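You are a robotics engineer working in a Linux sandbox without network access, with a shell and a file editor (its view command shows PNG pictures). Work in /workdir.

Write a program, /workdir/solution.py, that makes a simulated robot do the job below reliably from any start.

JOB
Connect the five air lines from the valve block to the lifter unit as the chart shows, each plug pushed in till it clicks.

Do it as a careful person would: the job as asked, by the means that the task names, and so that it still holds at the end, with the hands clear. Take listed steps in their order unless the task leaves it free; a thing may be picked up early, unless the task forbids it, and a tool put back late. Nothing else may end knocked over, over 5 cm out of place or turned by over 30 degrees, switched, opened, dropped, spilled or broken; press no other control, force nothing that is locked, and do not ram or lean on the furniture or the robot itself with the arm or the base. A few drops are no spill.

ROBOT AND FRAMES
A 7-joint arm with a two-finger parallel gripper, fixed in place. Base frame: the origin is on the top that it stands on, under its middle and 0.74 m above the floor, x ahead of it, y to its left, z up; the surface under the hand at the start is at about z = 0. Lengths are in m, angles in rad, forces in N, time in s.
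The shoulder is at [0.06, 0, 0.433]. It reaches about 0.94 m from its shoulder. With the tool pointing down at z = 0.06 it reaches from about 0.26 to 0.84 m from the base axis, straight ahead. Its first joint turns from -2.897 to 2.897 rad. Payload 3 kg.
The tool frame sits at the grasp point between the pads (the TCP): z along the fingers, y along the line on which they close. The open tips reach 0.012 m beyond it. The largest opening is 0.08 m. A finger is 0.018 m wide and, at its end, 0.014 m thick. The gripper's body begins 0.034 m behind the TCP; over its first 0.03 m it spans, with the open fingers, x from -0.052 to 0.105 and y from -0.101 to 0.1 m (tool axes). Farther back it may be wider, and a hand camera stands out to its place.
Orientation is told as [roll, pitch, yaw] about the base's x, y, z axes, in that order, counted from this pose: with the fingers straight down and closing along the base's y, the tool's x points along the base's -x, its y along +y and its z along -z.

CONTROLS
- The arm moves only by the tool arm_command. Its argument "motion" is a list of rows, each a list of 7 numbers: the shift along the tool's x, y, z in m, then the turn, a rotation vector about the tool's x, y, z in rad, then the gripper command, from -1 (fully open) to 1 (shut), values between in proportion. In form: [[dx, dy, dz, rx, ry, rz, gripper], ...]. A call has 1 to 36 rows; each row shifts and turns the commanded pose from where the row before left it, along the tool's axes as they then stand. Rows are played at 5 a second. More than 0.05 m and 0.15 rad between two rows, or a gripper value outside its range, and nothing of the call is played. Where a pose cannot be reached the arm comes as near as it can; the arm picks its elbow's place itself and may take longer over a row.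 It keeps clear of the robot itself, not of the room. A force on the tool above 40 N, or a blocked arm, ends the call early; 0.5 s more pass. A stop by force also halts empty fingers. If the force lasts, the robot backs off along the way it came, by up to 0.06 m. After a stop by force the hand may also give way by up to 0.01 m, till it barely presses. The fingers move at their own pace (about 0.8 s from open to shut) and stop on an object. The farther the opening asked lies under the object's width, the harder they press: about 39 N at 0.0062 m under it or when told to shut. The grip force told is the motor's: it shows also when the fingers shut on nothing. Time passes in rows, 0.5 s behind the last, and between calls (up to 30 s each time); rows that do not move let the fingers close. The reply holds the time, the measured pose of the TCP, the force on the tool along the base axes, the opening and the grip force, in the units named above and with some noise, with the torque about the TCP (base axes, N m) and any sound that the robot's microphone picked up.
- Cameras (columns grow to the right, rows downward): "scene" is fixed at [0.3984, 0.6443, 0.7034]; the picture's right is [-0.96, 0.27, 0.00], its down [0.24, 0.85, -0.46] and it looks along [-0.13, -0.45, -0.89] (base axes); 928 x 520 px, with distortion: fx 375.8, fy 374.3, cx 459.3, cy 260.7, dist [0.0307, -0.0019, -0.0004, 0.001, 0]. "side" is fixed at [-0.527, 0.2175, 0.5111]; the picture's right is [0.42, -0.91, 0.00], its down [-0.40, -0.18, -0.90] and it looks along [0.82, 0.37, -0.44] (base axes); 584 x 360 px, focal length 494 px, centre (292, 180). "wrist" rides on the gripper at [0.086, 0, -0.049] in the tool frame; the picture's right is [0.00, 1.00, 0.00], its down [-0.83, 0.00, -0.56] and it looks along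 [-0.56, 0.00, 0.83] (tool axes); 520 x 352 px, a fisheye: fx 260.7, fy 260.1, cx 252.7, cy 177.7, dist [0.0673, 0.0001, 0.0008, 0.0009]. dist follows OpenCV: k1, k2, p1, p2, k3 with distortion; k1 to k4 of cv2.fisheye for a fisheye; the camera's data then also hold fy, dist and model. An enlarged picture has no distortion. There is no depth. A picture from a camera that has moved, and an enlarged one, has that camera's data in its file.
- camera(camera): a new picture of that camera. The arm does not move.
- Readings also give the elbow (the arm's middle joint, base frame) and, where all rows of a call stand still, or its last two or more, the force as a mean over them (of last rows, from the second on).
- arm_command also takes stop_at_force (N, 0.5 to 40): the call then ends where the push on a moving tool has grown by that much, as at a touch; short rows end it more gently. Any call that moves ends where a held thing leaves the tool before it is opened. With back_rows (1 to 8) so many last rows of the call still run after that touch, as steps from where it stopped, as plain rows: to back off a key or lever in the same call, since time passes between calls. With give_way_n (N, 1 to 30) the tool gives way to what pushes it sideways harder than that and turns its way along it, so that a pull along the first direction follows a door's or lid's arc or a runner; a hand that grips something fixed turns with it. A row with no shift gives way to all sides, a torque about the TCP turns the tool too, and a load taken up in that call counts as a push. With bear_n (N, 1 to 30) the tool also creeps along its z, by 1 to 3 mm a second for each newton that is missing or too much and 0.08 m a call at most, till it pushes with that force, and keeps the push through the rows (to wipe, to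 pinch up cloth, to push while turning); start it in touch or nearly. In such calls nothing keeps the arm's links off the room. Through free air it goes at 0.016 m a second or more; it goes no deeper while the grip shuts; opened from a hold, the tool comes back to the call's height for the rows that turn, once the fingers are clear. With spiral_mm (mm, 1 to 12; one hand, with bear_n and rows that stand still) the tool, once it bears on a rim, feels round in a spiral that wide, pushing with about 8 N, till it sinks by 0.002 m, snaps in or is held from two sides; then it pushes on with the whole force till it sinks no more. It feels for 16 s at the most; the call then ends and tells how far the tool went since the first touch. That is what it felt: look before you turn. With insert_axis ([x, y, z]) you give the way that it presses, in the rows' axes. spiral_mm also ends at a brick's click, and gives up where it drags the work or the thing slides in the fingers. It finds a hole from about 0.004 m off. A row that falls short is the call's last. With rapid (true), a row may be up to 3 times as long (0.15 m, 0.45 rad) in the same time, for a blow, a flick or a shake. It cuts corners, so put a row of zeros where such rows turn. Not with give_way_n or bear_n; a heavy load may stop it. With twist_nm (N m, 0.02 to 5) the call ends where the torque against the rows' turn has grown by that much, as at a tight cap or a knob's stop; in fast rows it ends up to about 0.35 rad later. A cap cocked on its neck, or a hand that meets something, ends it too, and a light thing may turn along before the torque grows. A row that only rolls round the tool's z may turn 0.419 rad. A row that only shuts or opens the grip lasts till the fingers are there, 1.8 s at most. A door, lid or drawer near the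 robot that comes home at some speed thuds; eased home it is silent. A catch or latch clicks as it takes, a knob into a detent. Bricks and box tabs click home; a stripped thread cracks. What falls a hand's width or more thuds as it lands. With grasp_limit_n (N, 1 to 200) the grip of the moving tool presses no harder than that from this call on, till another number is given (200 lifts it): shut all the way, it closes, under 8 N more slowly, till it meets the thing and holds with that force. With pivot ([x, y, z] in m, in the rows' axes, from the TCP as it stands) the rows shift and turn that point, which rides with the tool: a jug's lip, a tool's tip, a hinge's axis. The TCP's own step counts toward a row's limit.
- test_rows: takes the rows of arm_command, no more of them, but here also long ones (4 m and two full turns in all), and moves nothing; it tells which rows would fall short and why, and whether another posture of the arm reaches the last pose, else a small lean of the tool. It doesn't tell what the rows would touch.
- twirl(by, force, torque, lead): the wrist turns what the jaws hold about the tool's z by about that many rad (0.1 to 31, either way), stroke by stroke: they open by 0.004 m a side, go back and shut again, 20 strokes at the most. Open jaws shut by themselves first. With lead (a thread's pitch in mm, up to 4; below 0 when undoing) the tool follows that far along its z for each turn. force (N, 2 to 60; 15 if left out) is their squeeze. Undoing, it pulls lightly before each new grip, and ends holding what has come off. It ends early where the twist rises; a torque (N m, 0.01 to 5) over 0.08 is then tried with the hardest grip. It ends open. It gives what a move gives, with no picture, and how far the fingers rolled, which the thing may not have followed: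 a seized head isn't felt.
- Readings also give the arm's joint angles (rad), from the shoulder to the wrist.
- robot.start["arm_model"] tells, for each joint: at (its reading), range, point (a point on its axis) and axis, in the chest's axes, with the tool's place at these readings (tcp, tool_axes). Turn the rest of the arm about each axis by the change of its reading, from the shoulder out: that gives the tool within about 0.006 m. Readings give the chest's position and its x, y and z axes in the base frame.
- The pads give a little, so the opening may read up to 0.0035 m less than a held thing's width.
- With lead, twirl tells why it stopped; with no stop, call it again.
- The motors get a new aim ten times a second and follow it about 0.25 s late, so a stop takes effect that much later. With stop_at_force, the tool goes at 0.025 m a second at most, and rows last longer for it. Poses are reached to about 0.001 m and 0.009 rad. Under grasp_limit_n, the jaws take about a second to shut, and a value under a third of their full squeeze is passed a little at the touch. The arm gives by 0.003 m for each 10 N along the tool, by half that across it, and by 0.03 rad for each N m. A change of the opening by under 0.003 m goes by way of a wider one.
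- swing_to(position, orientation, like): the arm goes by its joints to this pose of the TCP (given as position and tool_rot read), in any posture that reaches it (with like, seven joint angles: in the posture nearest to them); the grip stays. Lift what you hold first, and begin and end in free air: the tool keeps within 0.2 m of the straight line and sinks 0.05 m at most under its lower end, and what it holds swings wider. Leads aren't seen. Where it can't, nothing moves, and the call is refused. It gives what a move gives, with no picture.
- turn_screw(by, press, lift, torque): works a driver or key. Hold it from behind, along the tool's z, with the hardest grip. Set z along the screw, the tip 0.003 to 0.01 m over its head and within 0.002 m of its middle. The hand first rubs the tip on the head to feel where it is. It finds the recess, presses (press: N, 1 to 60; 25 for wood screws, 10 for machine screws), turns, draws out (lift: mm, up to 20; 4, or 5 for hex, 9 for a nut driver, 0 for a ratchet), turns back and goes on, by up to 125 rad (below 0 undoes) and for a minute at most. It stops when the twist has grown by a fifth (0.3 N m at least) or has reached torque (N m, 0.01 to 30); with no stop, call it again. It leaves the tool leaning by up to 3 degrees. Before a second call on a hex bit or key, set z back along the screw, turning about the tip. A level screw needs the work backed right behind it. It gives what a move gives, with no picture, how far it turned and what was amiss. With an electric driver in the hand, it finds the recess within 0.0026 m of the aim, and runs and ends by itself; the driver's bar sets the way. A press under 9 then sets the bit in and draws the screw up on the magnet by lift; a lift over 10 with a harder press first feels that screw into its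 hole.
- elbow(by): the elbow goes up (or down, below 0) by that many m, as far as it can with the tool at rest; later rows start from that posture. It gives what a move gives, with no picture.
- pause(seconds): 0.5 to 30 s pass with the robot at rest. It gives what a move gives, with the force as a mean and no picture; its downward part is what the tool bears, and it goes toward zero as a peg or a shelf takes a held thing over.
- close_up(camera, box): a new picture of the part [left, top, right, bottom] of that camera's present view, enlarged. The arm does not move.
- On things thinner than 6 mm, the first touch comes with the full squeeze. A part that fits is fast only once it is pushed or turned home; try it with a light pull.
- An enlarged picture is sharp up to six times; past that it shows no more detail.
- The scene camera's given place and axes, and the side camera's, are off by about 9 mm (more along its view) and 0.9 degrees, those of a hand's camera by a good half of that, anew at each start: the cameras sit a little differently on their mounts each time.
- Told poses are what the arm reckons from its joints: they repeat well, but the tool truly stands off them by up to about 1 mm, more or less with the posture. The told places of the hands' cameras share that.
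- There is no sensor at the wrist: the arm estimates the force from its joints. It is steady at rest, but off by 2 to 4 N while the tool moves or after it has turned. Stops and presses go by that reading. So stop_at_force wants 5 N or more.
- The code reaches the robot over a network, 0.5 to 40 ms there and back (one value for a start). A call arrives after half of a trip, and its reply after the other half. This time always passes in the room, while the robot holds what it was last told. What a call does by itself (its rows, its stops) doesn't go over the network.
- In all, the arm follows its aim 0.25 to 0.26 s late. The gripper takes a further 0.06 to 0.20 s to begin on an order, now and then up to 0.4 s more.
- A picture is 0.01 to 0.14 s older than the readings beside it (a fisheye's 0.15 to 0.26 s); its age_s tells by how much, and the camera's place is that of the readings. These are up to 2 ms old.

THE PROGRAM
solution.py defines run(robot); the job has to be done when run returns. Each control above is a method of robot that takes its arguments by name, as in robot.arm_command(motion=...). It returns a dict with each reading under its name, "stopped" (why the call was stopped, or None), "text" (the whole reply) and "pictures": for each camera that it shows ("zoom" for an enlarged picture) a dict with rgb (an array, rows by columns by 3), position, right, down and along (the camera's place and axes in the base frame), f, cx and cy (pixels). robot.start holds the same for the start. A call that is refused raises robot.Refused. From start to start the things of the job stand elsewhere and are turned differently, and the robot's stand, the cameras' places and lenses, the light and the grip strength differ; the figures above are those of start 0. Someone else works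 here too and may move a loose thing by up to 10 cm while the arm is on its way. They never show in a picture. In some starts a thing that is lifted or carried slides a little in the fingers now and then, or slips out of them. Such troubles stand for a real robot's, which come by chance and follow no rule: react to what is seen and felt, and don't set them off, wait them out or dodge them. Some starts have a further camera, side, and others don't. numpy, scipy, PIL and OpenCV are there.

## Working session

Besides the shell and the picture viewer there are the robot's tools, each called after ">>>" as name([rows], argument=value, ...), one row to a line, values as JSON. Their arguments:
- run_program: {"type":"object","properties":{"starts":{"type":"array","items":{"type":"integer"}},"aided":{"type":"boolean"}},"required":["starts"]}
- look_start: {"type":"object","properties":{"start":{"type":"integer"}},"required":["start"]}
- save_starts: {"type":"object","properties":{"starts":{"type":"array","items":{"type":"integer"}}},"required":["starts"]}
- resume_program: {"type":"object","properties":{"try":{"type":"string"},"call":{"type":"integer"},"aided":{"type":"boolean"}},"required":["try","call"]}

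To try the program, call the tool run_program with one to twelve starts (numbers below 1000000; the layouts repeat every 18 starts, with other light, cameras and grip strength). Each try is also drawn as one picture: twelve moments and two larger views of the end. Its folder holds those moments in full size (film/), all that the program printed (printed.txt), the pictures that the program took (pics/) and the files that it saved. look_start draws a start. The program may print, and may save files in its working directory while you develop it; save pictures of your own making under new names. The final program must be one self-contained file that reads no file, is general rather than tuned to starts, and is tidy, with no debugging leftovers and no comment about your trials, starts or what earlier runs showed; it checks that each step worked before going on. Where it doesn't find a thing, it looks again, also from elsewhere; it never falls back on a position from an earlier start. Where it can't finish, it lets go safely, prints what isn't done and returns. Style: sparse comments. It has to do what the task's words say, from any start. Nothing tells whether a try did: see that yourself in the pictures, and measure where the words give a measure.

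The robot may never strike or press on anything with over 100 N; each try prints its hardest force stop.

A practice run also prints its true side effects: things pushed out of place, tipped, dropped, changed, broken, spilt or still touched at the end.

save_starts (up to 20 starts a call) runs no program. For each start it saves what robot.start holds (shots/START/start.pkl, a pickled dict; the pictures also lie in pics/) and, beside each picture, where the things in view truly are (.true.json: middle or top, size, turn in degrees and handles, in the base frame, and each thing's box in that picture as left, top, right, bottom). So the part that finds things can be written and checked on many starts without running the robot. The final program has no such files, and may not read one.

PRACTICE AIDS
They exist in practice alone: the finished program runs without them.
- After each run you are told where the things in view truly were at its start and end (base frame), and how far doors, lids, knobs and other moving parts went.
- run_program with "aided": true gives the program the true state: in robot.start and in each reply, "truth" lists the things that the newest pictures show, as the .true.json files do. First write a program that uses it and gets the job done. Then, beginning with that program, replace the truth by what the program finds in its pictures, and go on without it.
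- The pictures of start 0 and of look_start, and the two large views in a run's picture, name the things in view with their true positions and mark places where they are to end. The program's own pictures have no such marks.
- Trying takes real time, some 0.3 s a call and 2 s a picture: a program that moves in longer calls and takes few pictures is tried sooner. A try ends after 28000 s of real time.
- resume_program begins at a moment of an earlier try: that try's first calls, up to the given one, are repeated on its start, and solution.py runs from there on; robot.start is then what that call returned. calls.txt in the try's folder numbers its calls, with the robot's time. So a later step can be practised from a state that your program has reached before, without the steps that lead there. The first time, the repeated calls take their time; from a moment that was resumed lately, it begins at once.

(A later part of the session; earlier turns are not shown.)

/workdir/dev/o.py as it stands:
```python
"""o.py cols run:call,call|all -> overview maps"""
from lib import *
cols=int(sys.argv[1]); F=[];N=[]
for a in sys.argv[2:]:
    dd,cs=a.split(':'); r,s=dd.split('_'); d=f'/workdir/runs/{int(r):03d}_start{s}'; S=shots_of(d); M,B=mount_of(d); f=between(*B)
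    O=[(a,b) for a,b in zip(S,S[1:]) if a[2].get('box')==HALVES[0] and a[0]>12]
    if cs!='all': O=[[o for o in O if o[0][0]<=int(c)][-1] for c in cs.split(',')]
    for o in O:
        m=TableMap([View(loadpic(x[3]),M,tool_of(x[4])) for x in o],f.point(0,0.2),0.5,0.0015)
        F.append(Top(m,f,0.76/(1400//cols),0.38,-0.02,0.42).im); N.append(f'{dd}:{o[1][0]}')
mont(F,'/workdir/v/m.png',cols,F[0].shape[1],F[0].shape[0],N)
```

>>> resume_program(try="015_start4", call=81)

```text
start 4: the program ran to its end; ended at 337 s after 106 calls; force stops 0; side effects: none; picture: runs/016_start4/film.png
truly, at the start (base frame, m): red air line middle [0.124, 0.569, 0.005]; red plug middle [0.232, 0.511, 0.007], turned -132.0 degrees; red plug middle [0.188, 0.471, 0.007], turned -131.0 degrees; blue air line middle [-0.096, 0.449, 0.003]; blue plug middle [0.024, 0.451, 0.008], turned -104.0 degrees; blue plug middle [0.01, 0.393, 0.008], turned -104.0 degrees; yellow air line middle [0.243, 0.72, 0.006]; yellow plug middle [0.358, 0.696, 0.007], turned -114.0 degrees; yellow plug middle [0.335, 0.641, 0.007], turned -123.0 degrees; black air line middle [0.086, 0.498, 0.004]; black plug middle [0.176, 0.426, 0.007], turned -144.0 degrees; black plug middle [0.136, 0.386, 0.008], turned -142.0 degrees; green air line middle [0.246, 0.7, 0.003]; green plug middle [0.301, 0.587, 0.008], turned -167.0 degrees; green plug middle [0.237, 0.586, 0.008], turned -163.0 degrees
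truly, at the end (base frame, m): red air line middle [0.257, 0.533, 0.025]; red plug middle [0.425, 0.586, 0.042], turned -134.0 degrees; red plug middle [0.206, 0.367, 0.042], turned -135.0 degrees; blue air line middle [-0.096, 0.449, 0.003]; blue plug middle [0.023, 0.45, 0.008], turned -104.0 degrees; blue plug middle [0.01, 0.394, 0.007], turned -104.0 degrees; yellow air line middle [0.036, 0.436, 0.017]; yellow plug middle [0.081, 0.601, 0.008], turned -25.0 degrees; yellow plug middle [0.149, 0.31, 0.042], turned -135.0 degrees; black air line middle [-0.023, 0.431, 0.01]; black plug middle [0.091, 0.354, 0.008], turned 85.0 degrees; black plug middle [0.076, 0.546, 0.007], turned 113.0 degrees; green air line middle [0.241, 0.699, 0.003]; green plug middle [0.301, 0.587, 0.008], turned -165.0 degrees; green plug middle [0.235, 0.586, 0.007], turned -166.0 degrees; air line chart middle [0.464, 0.286, 0.133], turned -139.0 degrees
Stopped: enough.
Not connected: blue, yellow, black, green.
```

```bash
cd /workdir; python dev/s.py 16; grep -v "plug \(red\|blue\|yellow\|green\)\|soar\|\]      \[\|seat" runs/016_start4/log.txt | cut -c1-170 | head -50; ls runs/016_start4/pics | head -4; cd dev; python o.py 4 16_4:all
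```

```text
== 4 <kygb> 17:blaE B(plug) ~bla^ 35:blaE B(plug) ~bla^ 52:blaE [67:OOR: row 3 (row 3: the arm would meet the robot's body; short by 0.0 m] **67:NO CLICK** [71:OOR: row 3 (row 3: the arm would meet the robot's body; short by 0.0 m] **71:NO CLICK** [75:OOR: row 3 (row 3: the arm would meet the robot's body; short by 0.0 m] **75:NO CLICK** **76:black it did not click** <ykgb> 84:yelD ok END 336s real s 442.4
[1 0s] adjust 0 rms mm 0 mount [-0.729  0.75  -4.367 -2.299 -4.515  2.653] [0.372 0.524 2.357 0.181 0.333 2.358]
[17 138s]   plug black [0.085 0.159] -47.18 0.8348 80
[17 138s]   plug black [0.056 0.164] -27.01 0.8105 79
[17 138s] ===== order black yellow green blue
[17 138s] connect black E
[20 148s] BLOCKED another line lies against its plug
[21 148s] shift black -8.383 [-0.009  0.224] [0.022 0.056] [170. -35.   0.] True
[27 159s] took 0.0029 2.5 3.56 0.03
[35 174s]   plug black [0.065 0.184] -63.21 0.8862 80
[35 174s]   plug black [0.088 0.201] -24.07 0.8752 80
[35 174s] ===== order black yellow green blue
[35 174s] connect black E
[38 184s] BLOCKED another line lies against its plug
[39 184s] shift black -8.45 [0.018 0.208] [ 0.002 -0.04 ] [165.   0.   0.] True
[44 195s] took 0.0026 -0.3 -2.6 0.009
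[52 207s]   plug black [0.069 0.147] -64.91 0.8917 80
[52 207s]   plug black [0.089 0.202] -32.47 0.8823 80
[52 207s] ===== order black yellow green blue
[52 207s] connect black E
[56 216s] grasp 1.019  cost 0 [348.   0.] 0.029 0
[59 222s] took 0.0133 0.2063 1.41 0.391
[59 222s] landing [0.01 0.27 0.  ] 0.0002139
[62 235s] top [ 0.98  0.21  0.6   1.73 -0.35  1.2   1.44]
[65 243s] grip [-2.6 -1.5 -1.3] 0.08165 0.5383  port [0.7 0.  0.7] roll 0
[67 254s]    > out of reach, approached as far as the arm can: row 3 (row 3: the arm would meet the robot's body; short by 0.0 m and 0.0 rad) | the tool went since the fi
[67 254s] pushed [-0.1  3.5  0.2] [-1.   6.4 -4.2]
[67 254s] NO CLICK
[69 256s] grip [-2.3 -1.2 -1.3] 1.191 0.5413  port [ 0.3 -0.   0.3] roll 0
[71 267s]    > out of reach, approached as far as the arm can: row 3 (row 3: the arm would meet the robot's body; short by 0.0 m and 0.0 rad) | the tool went since the fi
[71 267s] pushed [ 0.1  3.6 -0. ] [-0.4  6.6 -2.2]
[71 267s] NO CLICK
[73 269s] grip [-2.7 -1.3 -1.1] 1.178 0.5573  port [ 0.3 -0.   0.4] roll 0
[75 280s]    > out of reach, approached as far as the arm can: row 3 (row 3: the arm would meet the robot's body; short by 0.0 m and 0.0 rad) | the tool went since the fi
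[75 280s] pushed [-0.1  1.7  0.3] [-1.2  6.2 -3.6]
[75 280s] NO CLICK
[76 283s] FAILED black it did not click
[76 283s] put down [0.187 0.095 0.019]
[84 296s]   plug black [0.069 0.231] 67.02 0.9435 80
[84 296s]   plug black [0.189 0.093] 42.74 0.9205 80
[84 296s] ===== order yellow black green blue
[84 296s] connect yellow D
[87 299s] grasp 1.005  cost 0 [78.  0.] 0.029 0
[90 304s] took 0.0133 0.6063 0.33 -0.267
[90 304s] landing [-0.03  0.27  0.  ] 0.0002203
[92 312s] top [ 1.62  0.27 -0.14  1.61 -0.18  1.2   1.32]
[95 319s] grip [ 2.3 -1.2 -1.7] -2.413 0.6161  port [ 0.2 -0.   0.2] roll 0
[97 325s]    > the tool went since the first touch: [0.0069, -0.0098, 0.0005] | heard: snap | stopped in row 3: it sank and bears again, or is held from two sides
[97 325s] pushed [ 0.  -1.7  0. ] [-1.8  7.  -0.2]
[105 334s]   plug black [0.07  0.231] 66.35 0.8466 80
[105 334s]   plug black [0.192 0.089] 39.21 0.6228 80
102_wrist.json
102_wrist.png
104_zoom.json
104_zoom.png
```

View /workdir/v/m.png

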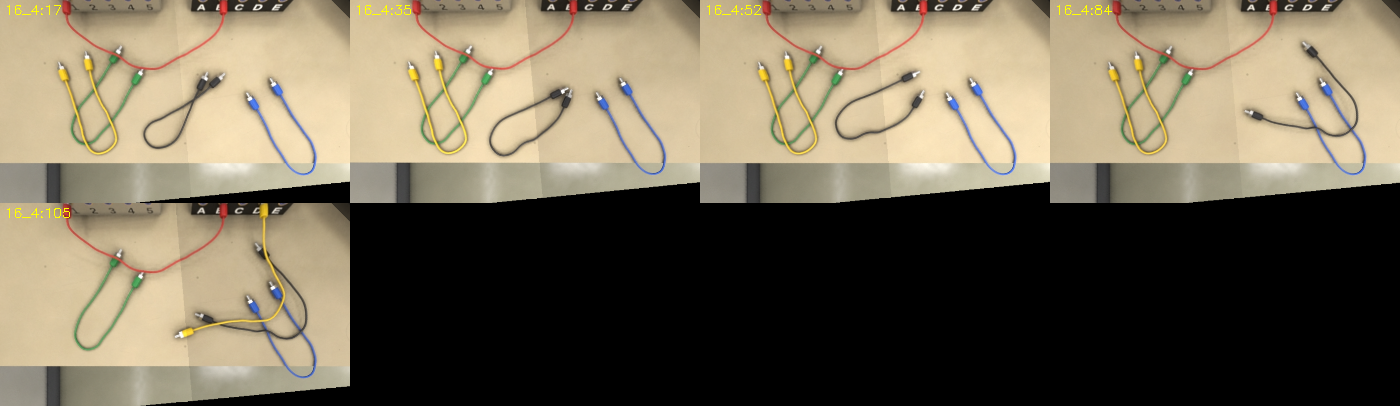

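```bash
cd /workdir && wc -l src/*.py && cat src/00_head.py src/10_view.py src/20_ports.py
```

```text
  153 src/00_head.py
  228 src/10_view.py
   88 src/20_ports.py
  124 src/25_chart.py
   67 src/30_grip.py
  362 src/40_plan.py
  107 src/50_arm.py
   74 src/60_survey.py
  316 src/70_job.py
 1519 total
"""Connect the five air lines from the valve block to the lifter unit as the chart shows."""
from collections import Counter, namedtuple
from contextlib import contextmanager, suppress
from functools import cache, partial
from itertools import combinations, islice, permutations, product

import cv2
import numpy as np
from scipy.optimize import least_squares, linear_sum_assignment
from scipy.spatial.transform import Rotation

UP = np.array([0.0, 0.0, 1.0])
COLOURS = ("red", "blue", "yellow", "black", "green")
NUMBERS, LETTERS = "12345", "ABCDE"

# A plug, measured from the rear face of its coloured body.
PLUG_RADIUS, BODY_LENGTH, COLLAR_END, PLUG_LENGTH = 0.0075, 0.024, 0.030, 0.042
STEM_LENGTH = PLUG_LENGTH - COLLAR_END
TUBE_RADIUS, TUBE_LENGTH, TRACE_STEP = 0.002, 0.395, 0.005
GRASP_FROM_REAR = 0.009
NECK = 0.082  # so much tube is stiff enough to carry the plug

# The blocks and their ports.
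PORT_PITCH, PORT_HEIGHT = 0.04, 0.042
HOLE_RADIUS, RING_RADIUS, BRASS_RADIUS = 0.004, 0.007, 0.009
BLOCK_HALF, BLOCK_DEPTH, BLOCK_TOP, VALVE_SETBACK, VALVE_TOP = 0.1, 0.07, 0.068, 0.026, 0.12

# The robot.
SHOULDER = np.array([0.06, 0.0, 0.433])
STAND = np.array([[-0.2, -0.14, 0.06], [0.16, 0.23, 0.1]])
MAST_BEARING = np.radians(125)
TOOL_ZERO = np.diag([-1.0, 1.0, -1.0])
HAND = np.array([[[-0.009, -0.027, -0.034], [0.009, 0.027, 0.012]],
                 [[-0.024, -0.103, -0.1], [0.024, 0.103, -0.034]],
                 [[-0.052, -0.02, -0.085], [0.0, 0.02, -0.05]],
                 [[0.024, -0.02, -0.075], [0.105, 0.02, -0.034]]])
CAMERA, CAMERA_AXIS = np.array([0.086, 0.0, -0.049]), np.array([-0.56, 0.0, 0.83])
LEAST_TURN = np.radians(-30)
TILT = np.radians(12)
FINGER, OPENING = 0.014, 0.029
ARC_MARGIN = 0.03
ON_TABLE, LOW, HIGH, HOISTED = 0.014, 0.085, 0.14, 0.48  # heights of the TCP


class Failed(Exception):
    """A step did not work."""


class Stuck(Exception):
    """The job cannot go on."""


class Blocked(Failed):
    """A plug cannot be taken where it lies."""


# ---------------------------------------------------------------- geometry

def unit(v):
    v = np.asarray(v, float)
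    return v / np.linalg.norm(v, axis=-1, keepdims=True)


def level(angle):
    return np.array([np.cos(angle), np.sin(angle), 0.0])


def bearing(v):
    return float(np.arctan2(v[1], v[0]))


def wrap(angle):
    return (angle + np.pi) % (2 * np.pi) - np.pi


def at_height(p, z):
    return np.array([p[0], p[1], z])


def gap(a, b):
    return float(np.hypot(a[0] - b[0], a[1] - b[1]))


def flat(points):
    """Places on the table as complex numbers."""
    return np.asarray(points) @ (1, 1j, 0)


def spatial(places):
    return np.stack([np.real(places), np.imag(places), np.full(np.shape(places), PLUG_RADIUS)], -1)


def way_of(offsets):
    return np.exp(1j * np.angle(offsets))


def excess(x):
    return np.maximum(x, 0)


def ramp(x, low, high):
    return np.clip((x - low) / (high - low), 0, 1)


def lattice(origin, across, xs, down, ys):
    return origin + np.multiply.outer(ys, down)[:, None] + np.multiply.outer(xs, across)[None]


def disc(radius):
    return cv2.getStructuringElement(cv2.MORPH_ELLIPSE, (2 * int(round(radius)) + 1,) * 2)


def lookup(image, xy):
    """Bilinear values of an image at an array of (column, row) places."""
    xy = np.asarray(xy, np.float32)
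    flat = np.ascontiguousarray(xy.reshape(-1, xy.shape[-2], 2))
    out = cv2.remap(image, flat, None, cv2.INTER_LINEAR, borderMode=cv2.BORDER_REPLICATE)
    return out.reshape(xy.shape[:-1] + image.shape[2:])


class Frame:
    """Axes on the table for someone facing ports: u to the right, v out of the ports, z up."""

    def __init__(self, origin, heading):
        self.origin, self.heading = at_height(origin, 0.0), float(heading)
        self.out, self.right = level(heading), level(heading + np.pi / 2)
        self.axes = np.column_stack([self.right, self.out, UP])

    def point(self, u, v, z=0.0):
        return self.origin + self.axes @ (u, v, z)

    def local(self, p):
        return (np.asarray(p) - self.origin) @ self.axes

    def port(self, index):
        return self.point((index - 2) * PORT_PITCH, 0.0, PORT_HEIGHT)


class Pose(namedtuple("Pose", "at heading tilt roll", defaults=(0.0, 0.0))):
    """The camera side faces `heading`; `tilt` points the fingers away from it, `roll` to its left."""

    @property
    def axes(self):
        turn = Rotation.from_euler("ZXY", [self.heading, self.roll, self.tilt]).as_matrix()
        return turn @ np.diag([1.0, -1.0, -1.0])

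    def shifted(self, by):
        return self._replace(at=self.at + by)

    def lifted(self, z):
        return self._replace(at=at_height(self.at, z))


# ---------------------------------------------------------------- pictures

class View:
    """A picture with its lens; `mount` corrects the told place and axes of the camera."""

    def __init__(self, picture, mount=np.zeros(6), tool=None):
        self.picture, self.tool = picture, tool
        self.rgb = np.asarray(picture["rgb"], np.float32)
        self.focal = np.array([picture["f"], picture.get("fy", picture["f"])])
        self.centre = np.array([picture["cx"], picture["cy"]]) - 0.5
        told = np.column_stack([picture[k] for k in ("right", "down", "along")])
        self.told = np.array(picture["position"], float), Rotation.from_matrix(told).as_matrix()
        self.remount(mount)

    def remount(self, mount):
        at, axes = self.told
        self.at = at + axes @ mount[:3]
        self.axes = axes @ Rotation.from_rotvec(mount[3:]).as_matrix()

    def project(self, points):
        q = (np.asarray(points) - self.at) @ self.axes
        xy = q[..., :2] / np.maximum(q[..., 2:], 1e-4)
        r2 = (xy ** 2).sum(-1, keepdims=True) + 1e-12
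        model, k = self.picture.get("model"), self.picture.get("dist")
        if model == "fisheye":
            t = np.arctan(np.sqrt(r2))
            xy = xy * t * np.polyval([*k[::-1], 1], t * t) / np.sqrt(r2)
        elif k is not None:
            r2 = np.minimum(r2, 6)
            skew = np.array([k[3], k[2]])
            xy = xy * (np.polyval([k[4], k[1], k[0], 1], r2) + 2 * (xy @ skew)[..., None]) + r2 * skew
        return xy * self.focal + self.centre

    def ray(self, pixel):
        xy = (np.asarray(pixel, float) - self.centre) / self.focal
        if self.picture.get("model") == "fisheye":
            dist = np.asarray(self.picture["dist"], float)
            xy = cv2.fisheye.undistortPoints(xy[None, None], np.eye(3), dist)[0, 0]
        return unit(self.axes @ (*xy, 1.0))

    def on_level(self, pixel, z):
        ray = self.ray(pixel)
        return self.at + ray * (z - self.at[2]) / min(ray[2], -1e-3)

    def sample(self, points):
        return lookup(self.rgb, self.project(points))

    def inside(self, pixels):
        return np.all((pixels >= 1) & (pixels <= np.array(self.rgb.shape[1::-1]) - 2), axis=-1)

    def past_fingers(self, points):
        """Whether the line of sight to each point stays on the camera's side of the finger tips."""
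        if self.tool is None:
            return np.ones(np.shape(points)[:-1], bool)
        at, axes = self.tool
        edge = at + axes @ (0.013, 0.0, 0.016) - self.at
        return (points - self.at) @ np.cross(axes[:, 1], edge) > 0


def hues(rgb):
    """How surely each pixel is red, blue, yellow or green, from 0 to 1."""
    r, g, b = np.moveaxis(rgb / (rgb.sum(-1, keepdims=True) + 20), -1, 0)
    return {"red": ramp(r - np.maximum(g, b), 0.14, 0.26),
            "blue": ramp(b - np.maximum(r, g), 0.05, 0.15),
            "yellow": ramp(np.minimum(r, g) - b, 0.15, 0.23),
            "green": ramp(np.minimum(g - r, 2 * (g - b)), 0.05, 0.14)}


def behind_box(eye, points, low, high):
    """Whether a box hides each point from the eye (all in the box's axes)."""
    with np.errstate(divide="ignore", invalid="ignore"):
        a, b = (low - eye) / (points - eye), (high - eye) / (points - eye)
    near, far = np.minimum(a, b).max(-1), np.maximum(a, b).min(-1)
    return (near <= far) & (near <= 1) & (far >= 0)


class Plug(namedtuple("Plug", "colour at heading score tube", defaults=(None,))):
    """A loose plug: its body's middle, the way that its stem points, and points along its tube."""

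    def point(self, from_rear):
        return self.at + (from_rear - BODY_LENGTH / 2) * level(self.heading)


class TableMap:
    """Views from one place, laid flat at the height of the plugs' axes."""

    def __init__(self, views, middle, half, cell, blocks=(), height=PLUG_RADIUS):
        self.eye, self.cell = views[0].at, cell
        self.corner = at_height(middle, height) - (half, half, 0)
        steps = np.arange(0, 2 * half, cell)
        self.points = points = lattice(self.corner, level(0), steps, level(np.pi / 2), steps)
        self.rgb, self.seen = np.zeros(points.shape, np.float32), np.zeros(points.shape[:2], bool)
        for view in views:
            pixels = view.project(points)
            shown = view.inside(pixels) & view.past_fingers(points)
            self.rgb[shown] = lookup(view.rgb, pixels)[shown]
            self.seen |= shown
        rest = points[self.seen]
        hidden = behind_box(self.eye, rest, *STAND)
        for block in blocks:
            low, high = (-BLOCK_HALF - 0.006, -0.5, 0), (BLOCK_HALF + 0.006, 0.005, BLOCK_TOP + 0.005)
            hidden |= behind_box(block.local(self.eye), block.local(rest), np.array(low), np.array(high))
        self.seen[self.seen] = ~hidden
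        self.masks = hues(self.rgb)
        coloured = np.max(list(self.masks.values()), axis=0)
        value = self.rgb.max(-1)
        self.shade = value / self.table_brightness(value, self.seen & (coloured < 0.3))
        self.masks["black"] = ramp(self.shade, 0.6, 0.42) * (1 - coloured)
        self.masks = {c: (m * self.seen).astype(np.float32) for c, m in self.masks.items()}
        self.lines = np.max(list(self.masks.values()), axis=0)
        warmth = (self.rgb[..., 0] - self.rgb[..., 2]) / (self.rgb.sum(-1) + 20)
        bare = self.seen & (self.lines < 0.1)
        usual = np.median(warmth[bare]) if bare.any() else 0.0
        self.metal = (ramp(abs(warmth - usual), 0.025, 0.06) * (1 - self.lines) * self.seen).astype(np.float32)

    def table_brightness(self, value, bare):
        size = value.shape[::-1]
        fill = np.percentile(value[bare], 70) if bare.any() else 128
        small = cv2.resize(np.where(bare, value, fill).astype(np.uint8), None, fx=self.cell / 0.004,
                           fy=self.cell / 0.004, interpolation=cv2.INTER_AREA)
        return np.maximum(cv2.resize(cv2.medianBlur(small, 17), size).astype(np.float32), 0.4 * fill + 1)

    def read(self, layer, points):
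        return lookup(layer, (np.asarray(points)[..., :2] - self.corner[:2]) / self.cell)

    def plug_scores(self, colour, places, headings):
        """How well a plug's outline fits at each place (rows) and heading (columns)."""
        own = self.masks[colour]
        doubt = np.maximum(self.lines - own, ~self.seen)
        turns = np.exp(1j * np.asarray(headings))[None, :, None]
        middles = flat(places)[:, None, None]
        slant = (middles.mean() - flat(self.eye)) / (self.eye[2] - self.corner[2]) / turns
        widen = np.hypot(1, slant.imag)
        sideways, bulge = (1j + slant.imag * slant) / widen, slant.real / widen

        def mean(layer, along, across):
            a, c = (x.ravel() / 1000 for x in np.meshgrid(along, across))
            ahead = ramp(a, -BODY_LENGTH / 2, BODY_LENGTH / 2)
            rise = np.sqrt(np.maximum(PLUG_RADIUS ** 2 - c ** 2, 0)) * (a < 0.018)
            z = middles + turns * (a + c * sideways + rise * (bulge * ahead - abs(bulge) * (1 - ahead)))
            return self.read(layer.astype(np.float32), spatial(z)).mean(-1)

        body = mean(own + 0.55 * doubt, [-11, -9, -5, 0, 5, 9, 11], [-6.5, -4, 0, 4, 6.5])
        flanks = mean(own + 0.2 * doubt, [-11, -6, 0, 6, 11], [-12, -9.5, 9.5, 12])
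        shoulders = mean(own, [-17, -14.5], [-6, 6])
        front = mean(own, [14, 16], [-5, 0, 5])
        tube = mean(own + 0.4 * doubt, [-16, -20, -24, -28], [0])
        stem = mean(self.metal - own, [16, 19, 23, 27], [-1.5, 1.5])
        widths = [mean(own, along, [-8, -4, 0, 4, 8]) for along in ([-6, 6], [-34, -22], [22, 34])]
        no_neck = ramp(np.maximum(widths[1], widths[2]) / (widths[0] + 1e-3), 0.5, 0.9)
        return body - 0.7 * flanks - 0.25 * (shoulders + front) + 0.2 * (tube + stem) - 0.4 * no_neck - 0.3

    def plugs(self, colour, least=0.5):
        kernel = disc(0.007 / self.cell).astype(np.float32)
        fill = cv2.filter2D(self.masks[colour], -1, kernel / kernel.sum())
        fill = cv2.GaussianBlur(fill, (0, 0), 0.003 / self.cell)
        fill -= 0.5 * cv2.blur(self.masks[colour], (int(0.05 / self.cell),) * 2)
        peaks = np.argwhere((fill > 0.3) & (fill == cv2.dilate(fill, disc(0.008 / self.cell))))
        found = []
        for row, column in sorted(peaks, key=lambda p: -fill[tuple(p)])[:12]:
            at, heading = self.corner + np.array([column, row, 0]) * self.cell, 0.0
            for step, turn, turns in ((0.002, 10, 18), (0.0006, 2, 6)):
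                offsets = np.arange(-3, 4) * step
                places = lattice(at, level(0), offsets, level(np.pi / 2), offsets).reshape(-1, 3)
                headings = heading + np.radians(np.arange(-turns, turns + 1) * turn)
                scores = self.plug_scores(colour, places, headings)
                weights = np.exp((scores - scores.max()) / (0.01 if turn < 10 else 1e-5))
                at = weights.sum(1) @ places / weights.sum()
                heading = float(np.angle(weights.sum(0) @ np.exp(1j * headings)))
            found.append(Plug(colour, at, heading, float(scores.max())))
        return distinct(p for p in found if p.score >= least)

    def trace(self, plug):
        """Points along the tube that leaves a plug, TRACE_STEP apart, as far as it can be followed."""
        own = self.masks[plug.colour]
        gain = cv2.GaussianBlur(np.maximum(own, 0.45 * self.lines), (0, 0), 0.0012 / self.cell) - 0.3
        bends = np.radians(np.linspace(-24, 24, 9))
        paths = np.array([[flat(plug.point(0))]])
        ways, scores, best, top = np.array([plug.heading + np.pi]), np.zeros(1), paths[0], 0.0
        for _ in range(round(TUBE_LENGTH / TRACE_STEP)):
            ways = np.add.outer(ways, bends)
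            tips = paths[:, -1:] + TRACE_STEP * np.exp(1j * ways)
            scores = (scores[:, None] + self.read(gain, spatial(tips)) - 3 * bends ** 2).ravel()
            tips, ways, order = tips.ravel(), ways.ravel(), np.argsort(-scores)
            states = np.round(np.column_stack([tips.real / 0.0015, tips.imag / 0.0015, ways / 0.15]))[order]
            keep = order[np.sort(np.unique(states, axis=0, return_index=True)[1])[:60]]
            paths, ways, scores = np.column_stack([paths[keep // len(bends)], tips[keep]]), ways[keep], scores[keep]
            if scores[0] > top:
                best, top = paths[0], scores[0]
        return spatial(best)

    def cover(self, plug, colour):
        """How much of a plug's tube (m) a line of that colour hides."""
        fine = np.linspace(plug.tube, np.roll(plug.tube, 1, axis=0), 4, endpoint=False)[:, 1:].reshape(-1, 3)
        if not len(fine):
            return 0.0
        hidden = self.read(self.masks[colour], fine) * (1 - self.read(self.masks[plug.colour], fine))
        return float(hidden.sum()) * TRACE_STEP / 4

    def others(self, colour):
        return np.max([self.masks[c] for c in COLOURS if c != colour], axis=0) * (1 - self.masks[colour])

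    def with_stems(self, layer, plugs):
        layer = layer.astype(np.float32)
        for plug, (end, width) in product(plugs, ((COLLAR_END - 0.006, 0.014), (PLUG_LENGTH - 0.002, 0.008))):
            a, b = (np.round((plug.point(s) - self.corner)[:2] / self.cell).astype(int).tolist() for s in (0.008, end))
            cv2.line(layer, a, b, 3.0, round(width / self.cell))
        return layer

    def room(self, layer):
        """For each place, how far (m) the nearest thing in a layer is."""
        solid = cv2.GaussianBlur(layer, (0, 0), 0.001 / self.cell) > 0.5
        return np.minimum(cv2.distanceTransform((~solid).astype(np.uint8), cv2.DIST_L2, 3) * self.cell, 1)

    def area(self, layer, at, heading, along, across):
        """The area (mm²) that a layer fills within these bounds along and across a heading."""
        xs, ys = (np.arange(low, high, 0.001) + 0.0005 for low, high in (along, across))
        return float(self.read(layer, lattice(at, level(heading), xs, level(heading + np.pi / 2), ys)).sum())


def distinct(plugs, apart=0.013):
    kept = []
    for plug in sorted(plugs, key=lambda p: -p.score):
        if all(gap(plug.at, other.at) > apart for other in kept):
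            kept.append(plug)
    return kept


# ---------------------------------------------------------------- ports

def blueness(rgb):
    return (rgb[..., 2] - rgb[..., 0]) / (rgb.sum(-1) + 60)


def blue_spots(view):
    """Places at port height that are bluer than everything around them."""
    steps = np.arange(-0.55, 0.55, 0.0015)
    points = lattice(at_height(view.at, PORT_HEIGHT), level(0), steps, level(np.pi / 2), steps)
    pixels = view.project(points)
    blue = cv2.GaussianBlur(blueness(lookup(view.rgb, pixels)), (0, 0), 3.4)
    ring = cv2.circle(np.zeros((27, 27), np.uint8), (13, 13), 13, 1)
    lead = (blue - cv2.dilate(blue, ring)) * view.inside(pixels) * (blue == cv2.dilate(blue, disc(8)))
    best = np.argsort(-lead.ravel())[:20]
    return list(points.reshape(-1, 3)[best[lead.ravel()[best] > 0.012]])


def rows_of_ports(views):
    """Frames of the rows of five evenly spaced ports that the views show."""
    places, rows = [place for view in views for place in blue_spots(view)], []
    for a, b in combinations(places, 2):
        if abs(gap(a, b) / (4 * PORT_PITCH) - 1) > 0.12 or any(gap((a + b) / 2, r.origin) < 0.15 for r in rows):
            continue
        if sum(any(gap(a + (b - a) * k / 4, p) < 0.008 for p in places) for k in (1, 2, 3)) >= 2:
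            out = np.cross(b - a, UP)
            row = Frame((a + b) / 2, bearing(out * np.sign(out @ (views[0].at - a))))
            if all(any(sight_port(view, row, i) for view in views) for i in range(5)):
                rows.append(row)
    return rows


def sight_port(view, block, index, reach=0.008):
    """Where a port shows on its block's supposed face, and how large; None where it is not seen."""
    cell = 0.0002
    steps = np.arange(-round((BRASS_RADIUS + reach) / cell), round((BRASS_RADIUS + reach) / cell) + 1) * cell
    middle = block.port(index)
    if not view.inside(view.project(middle + np.outer([-1, 1], block.right + UP) * BRASS_RADIUS)).all():
        return None
    rgb = view.sample(lattice(middle, block.right, steps, UP, steps))
    blue = cv2.GaussianBlur(rgb[..., 2] - rgb[..., 0], (0, 0), 1.0)
    inner = steps[abs(steps) <= BRASS_RADIUS]
    radius = np.hypot(*np.meshgrid(inner, inner))
    pattern = np.select([radius < HOLE_RADIUS, radius < RING_RADIUS, radius < BRASS_RADIUS], [0, 1, -1], -0.25)
    match = cv2.matchTemplate(blue, pattern.astype(np.float32), cv2.TM_CCOEFF_NORMED)
    _, best, _, corner = cv2.minMaxLoc(match)
    if best < 0.62:
        return None
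    centre = np.array(corner) + (len(inner) - 1) / 2
    angles = np.linspace(0, 2 * np.pi, 72, endpoint=False)
    spokes = np.column_stack([np.cos(angles), np.sin(angles)])
    radii = np.arange(-8, 8.1, 0.5) + RING_RADIUS / cell
    fall = np.maximum(-np.diff(lookup(blue, centre + spokes[:, None] * radii[:, None]), axis=1), 0) ** 3 + 1e-9
    edge = fall @ (radii[1:] - 0.25) / fall.sum(1)
    fit = least_squares(lambda x: spokes @ x[:2] + x[2] - edge, [0, 0, radii.mean()], loss="cauchy", f_scale=0.5)
    u, z = (centre + fit.x[:2]) * cell + steps[0]
    return middle + u * block.right + z * UP, fit.x[2] * cell / RING_RADIUS


def adjust(views, blocks, mount, reach):
    """Fit the blocks' frames and the hand camera's mount to all ports that the views show."""
    sightings = []
    for view in views:
        view.remount(mount)
        for b, block in enumerate(blocks):
            for index in range(5):
                seen = sight_port(view, block, index, reach)
                if seen:
                    sightings.append((*view.told, unit(seen[0] - view.at) @ view.axes, 5 * b + index))
    if len({s[3] for s in sightings}) < 5 * len(blocks):
        raise Failed("not all ports are in sight")
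    eyes, axes, rays, which = (np.array(column) for column in zip(*sightings))

    def frames(x):
        return [Frame(row, row[2]) for row in x[6:].reshape(-1, 3)]

    def misses(x):
        ports = np.array([block.port(i) for block in frames(x) for i in range(5)])[which]
        offsets = np.einsum("nij,ni->nj", axes, ports - eyes) - x[:3]
        errors = np.cross(offsets, Rotation.from_rotvec(x[3:6]).apply(rays))
        return np.r_[errors.ravel() / 0.0007, x[:3] / 0.006, x[3:6] / 0.012]

    start = np.r_[mount, np.ravel([[*b.origin[:2], b.heading] for b in blocks])]
    fit = least_squares(misses, start, loss="soft_l1", x_scale=0.001)
    log("adjust", len(sightings), "rms mm", np.sqrt(np.mean(fit.fun[:-6] ** 2) * 3) * 0.7, "mount", fit.x[:6] * 1000, fit.x[6:])
    return frames(fit.x), fit.x[:6]
```

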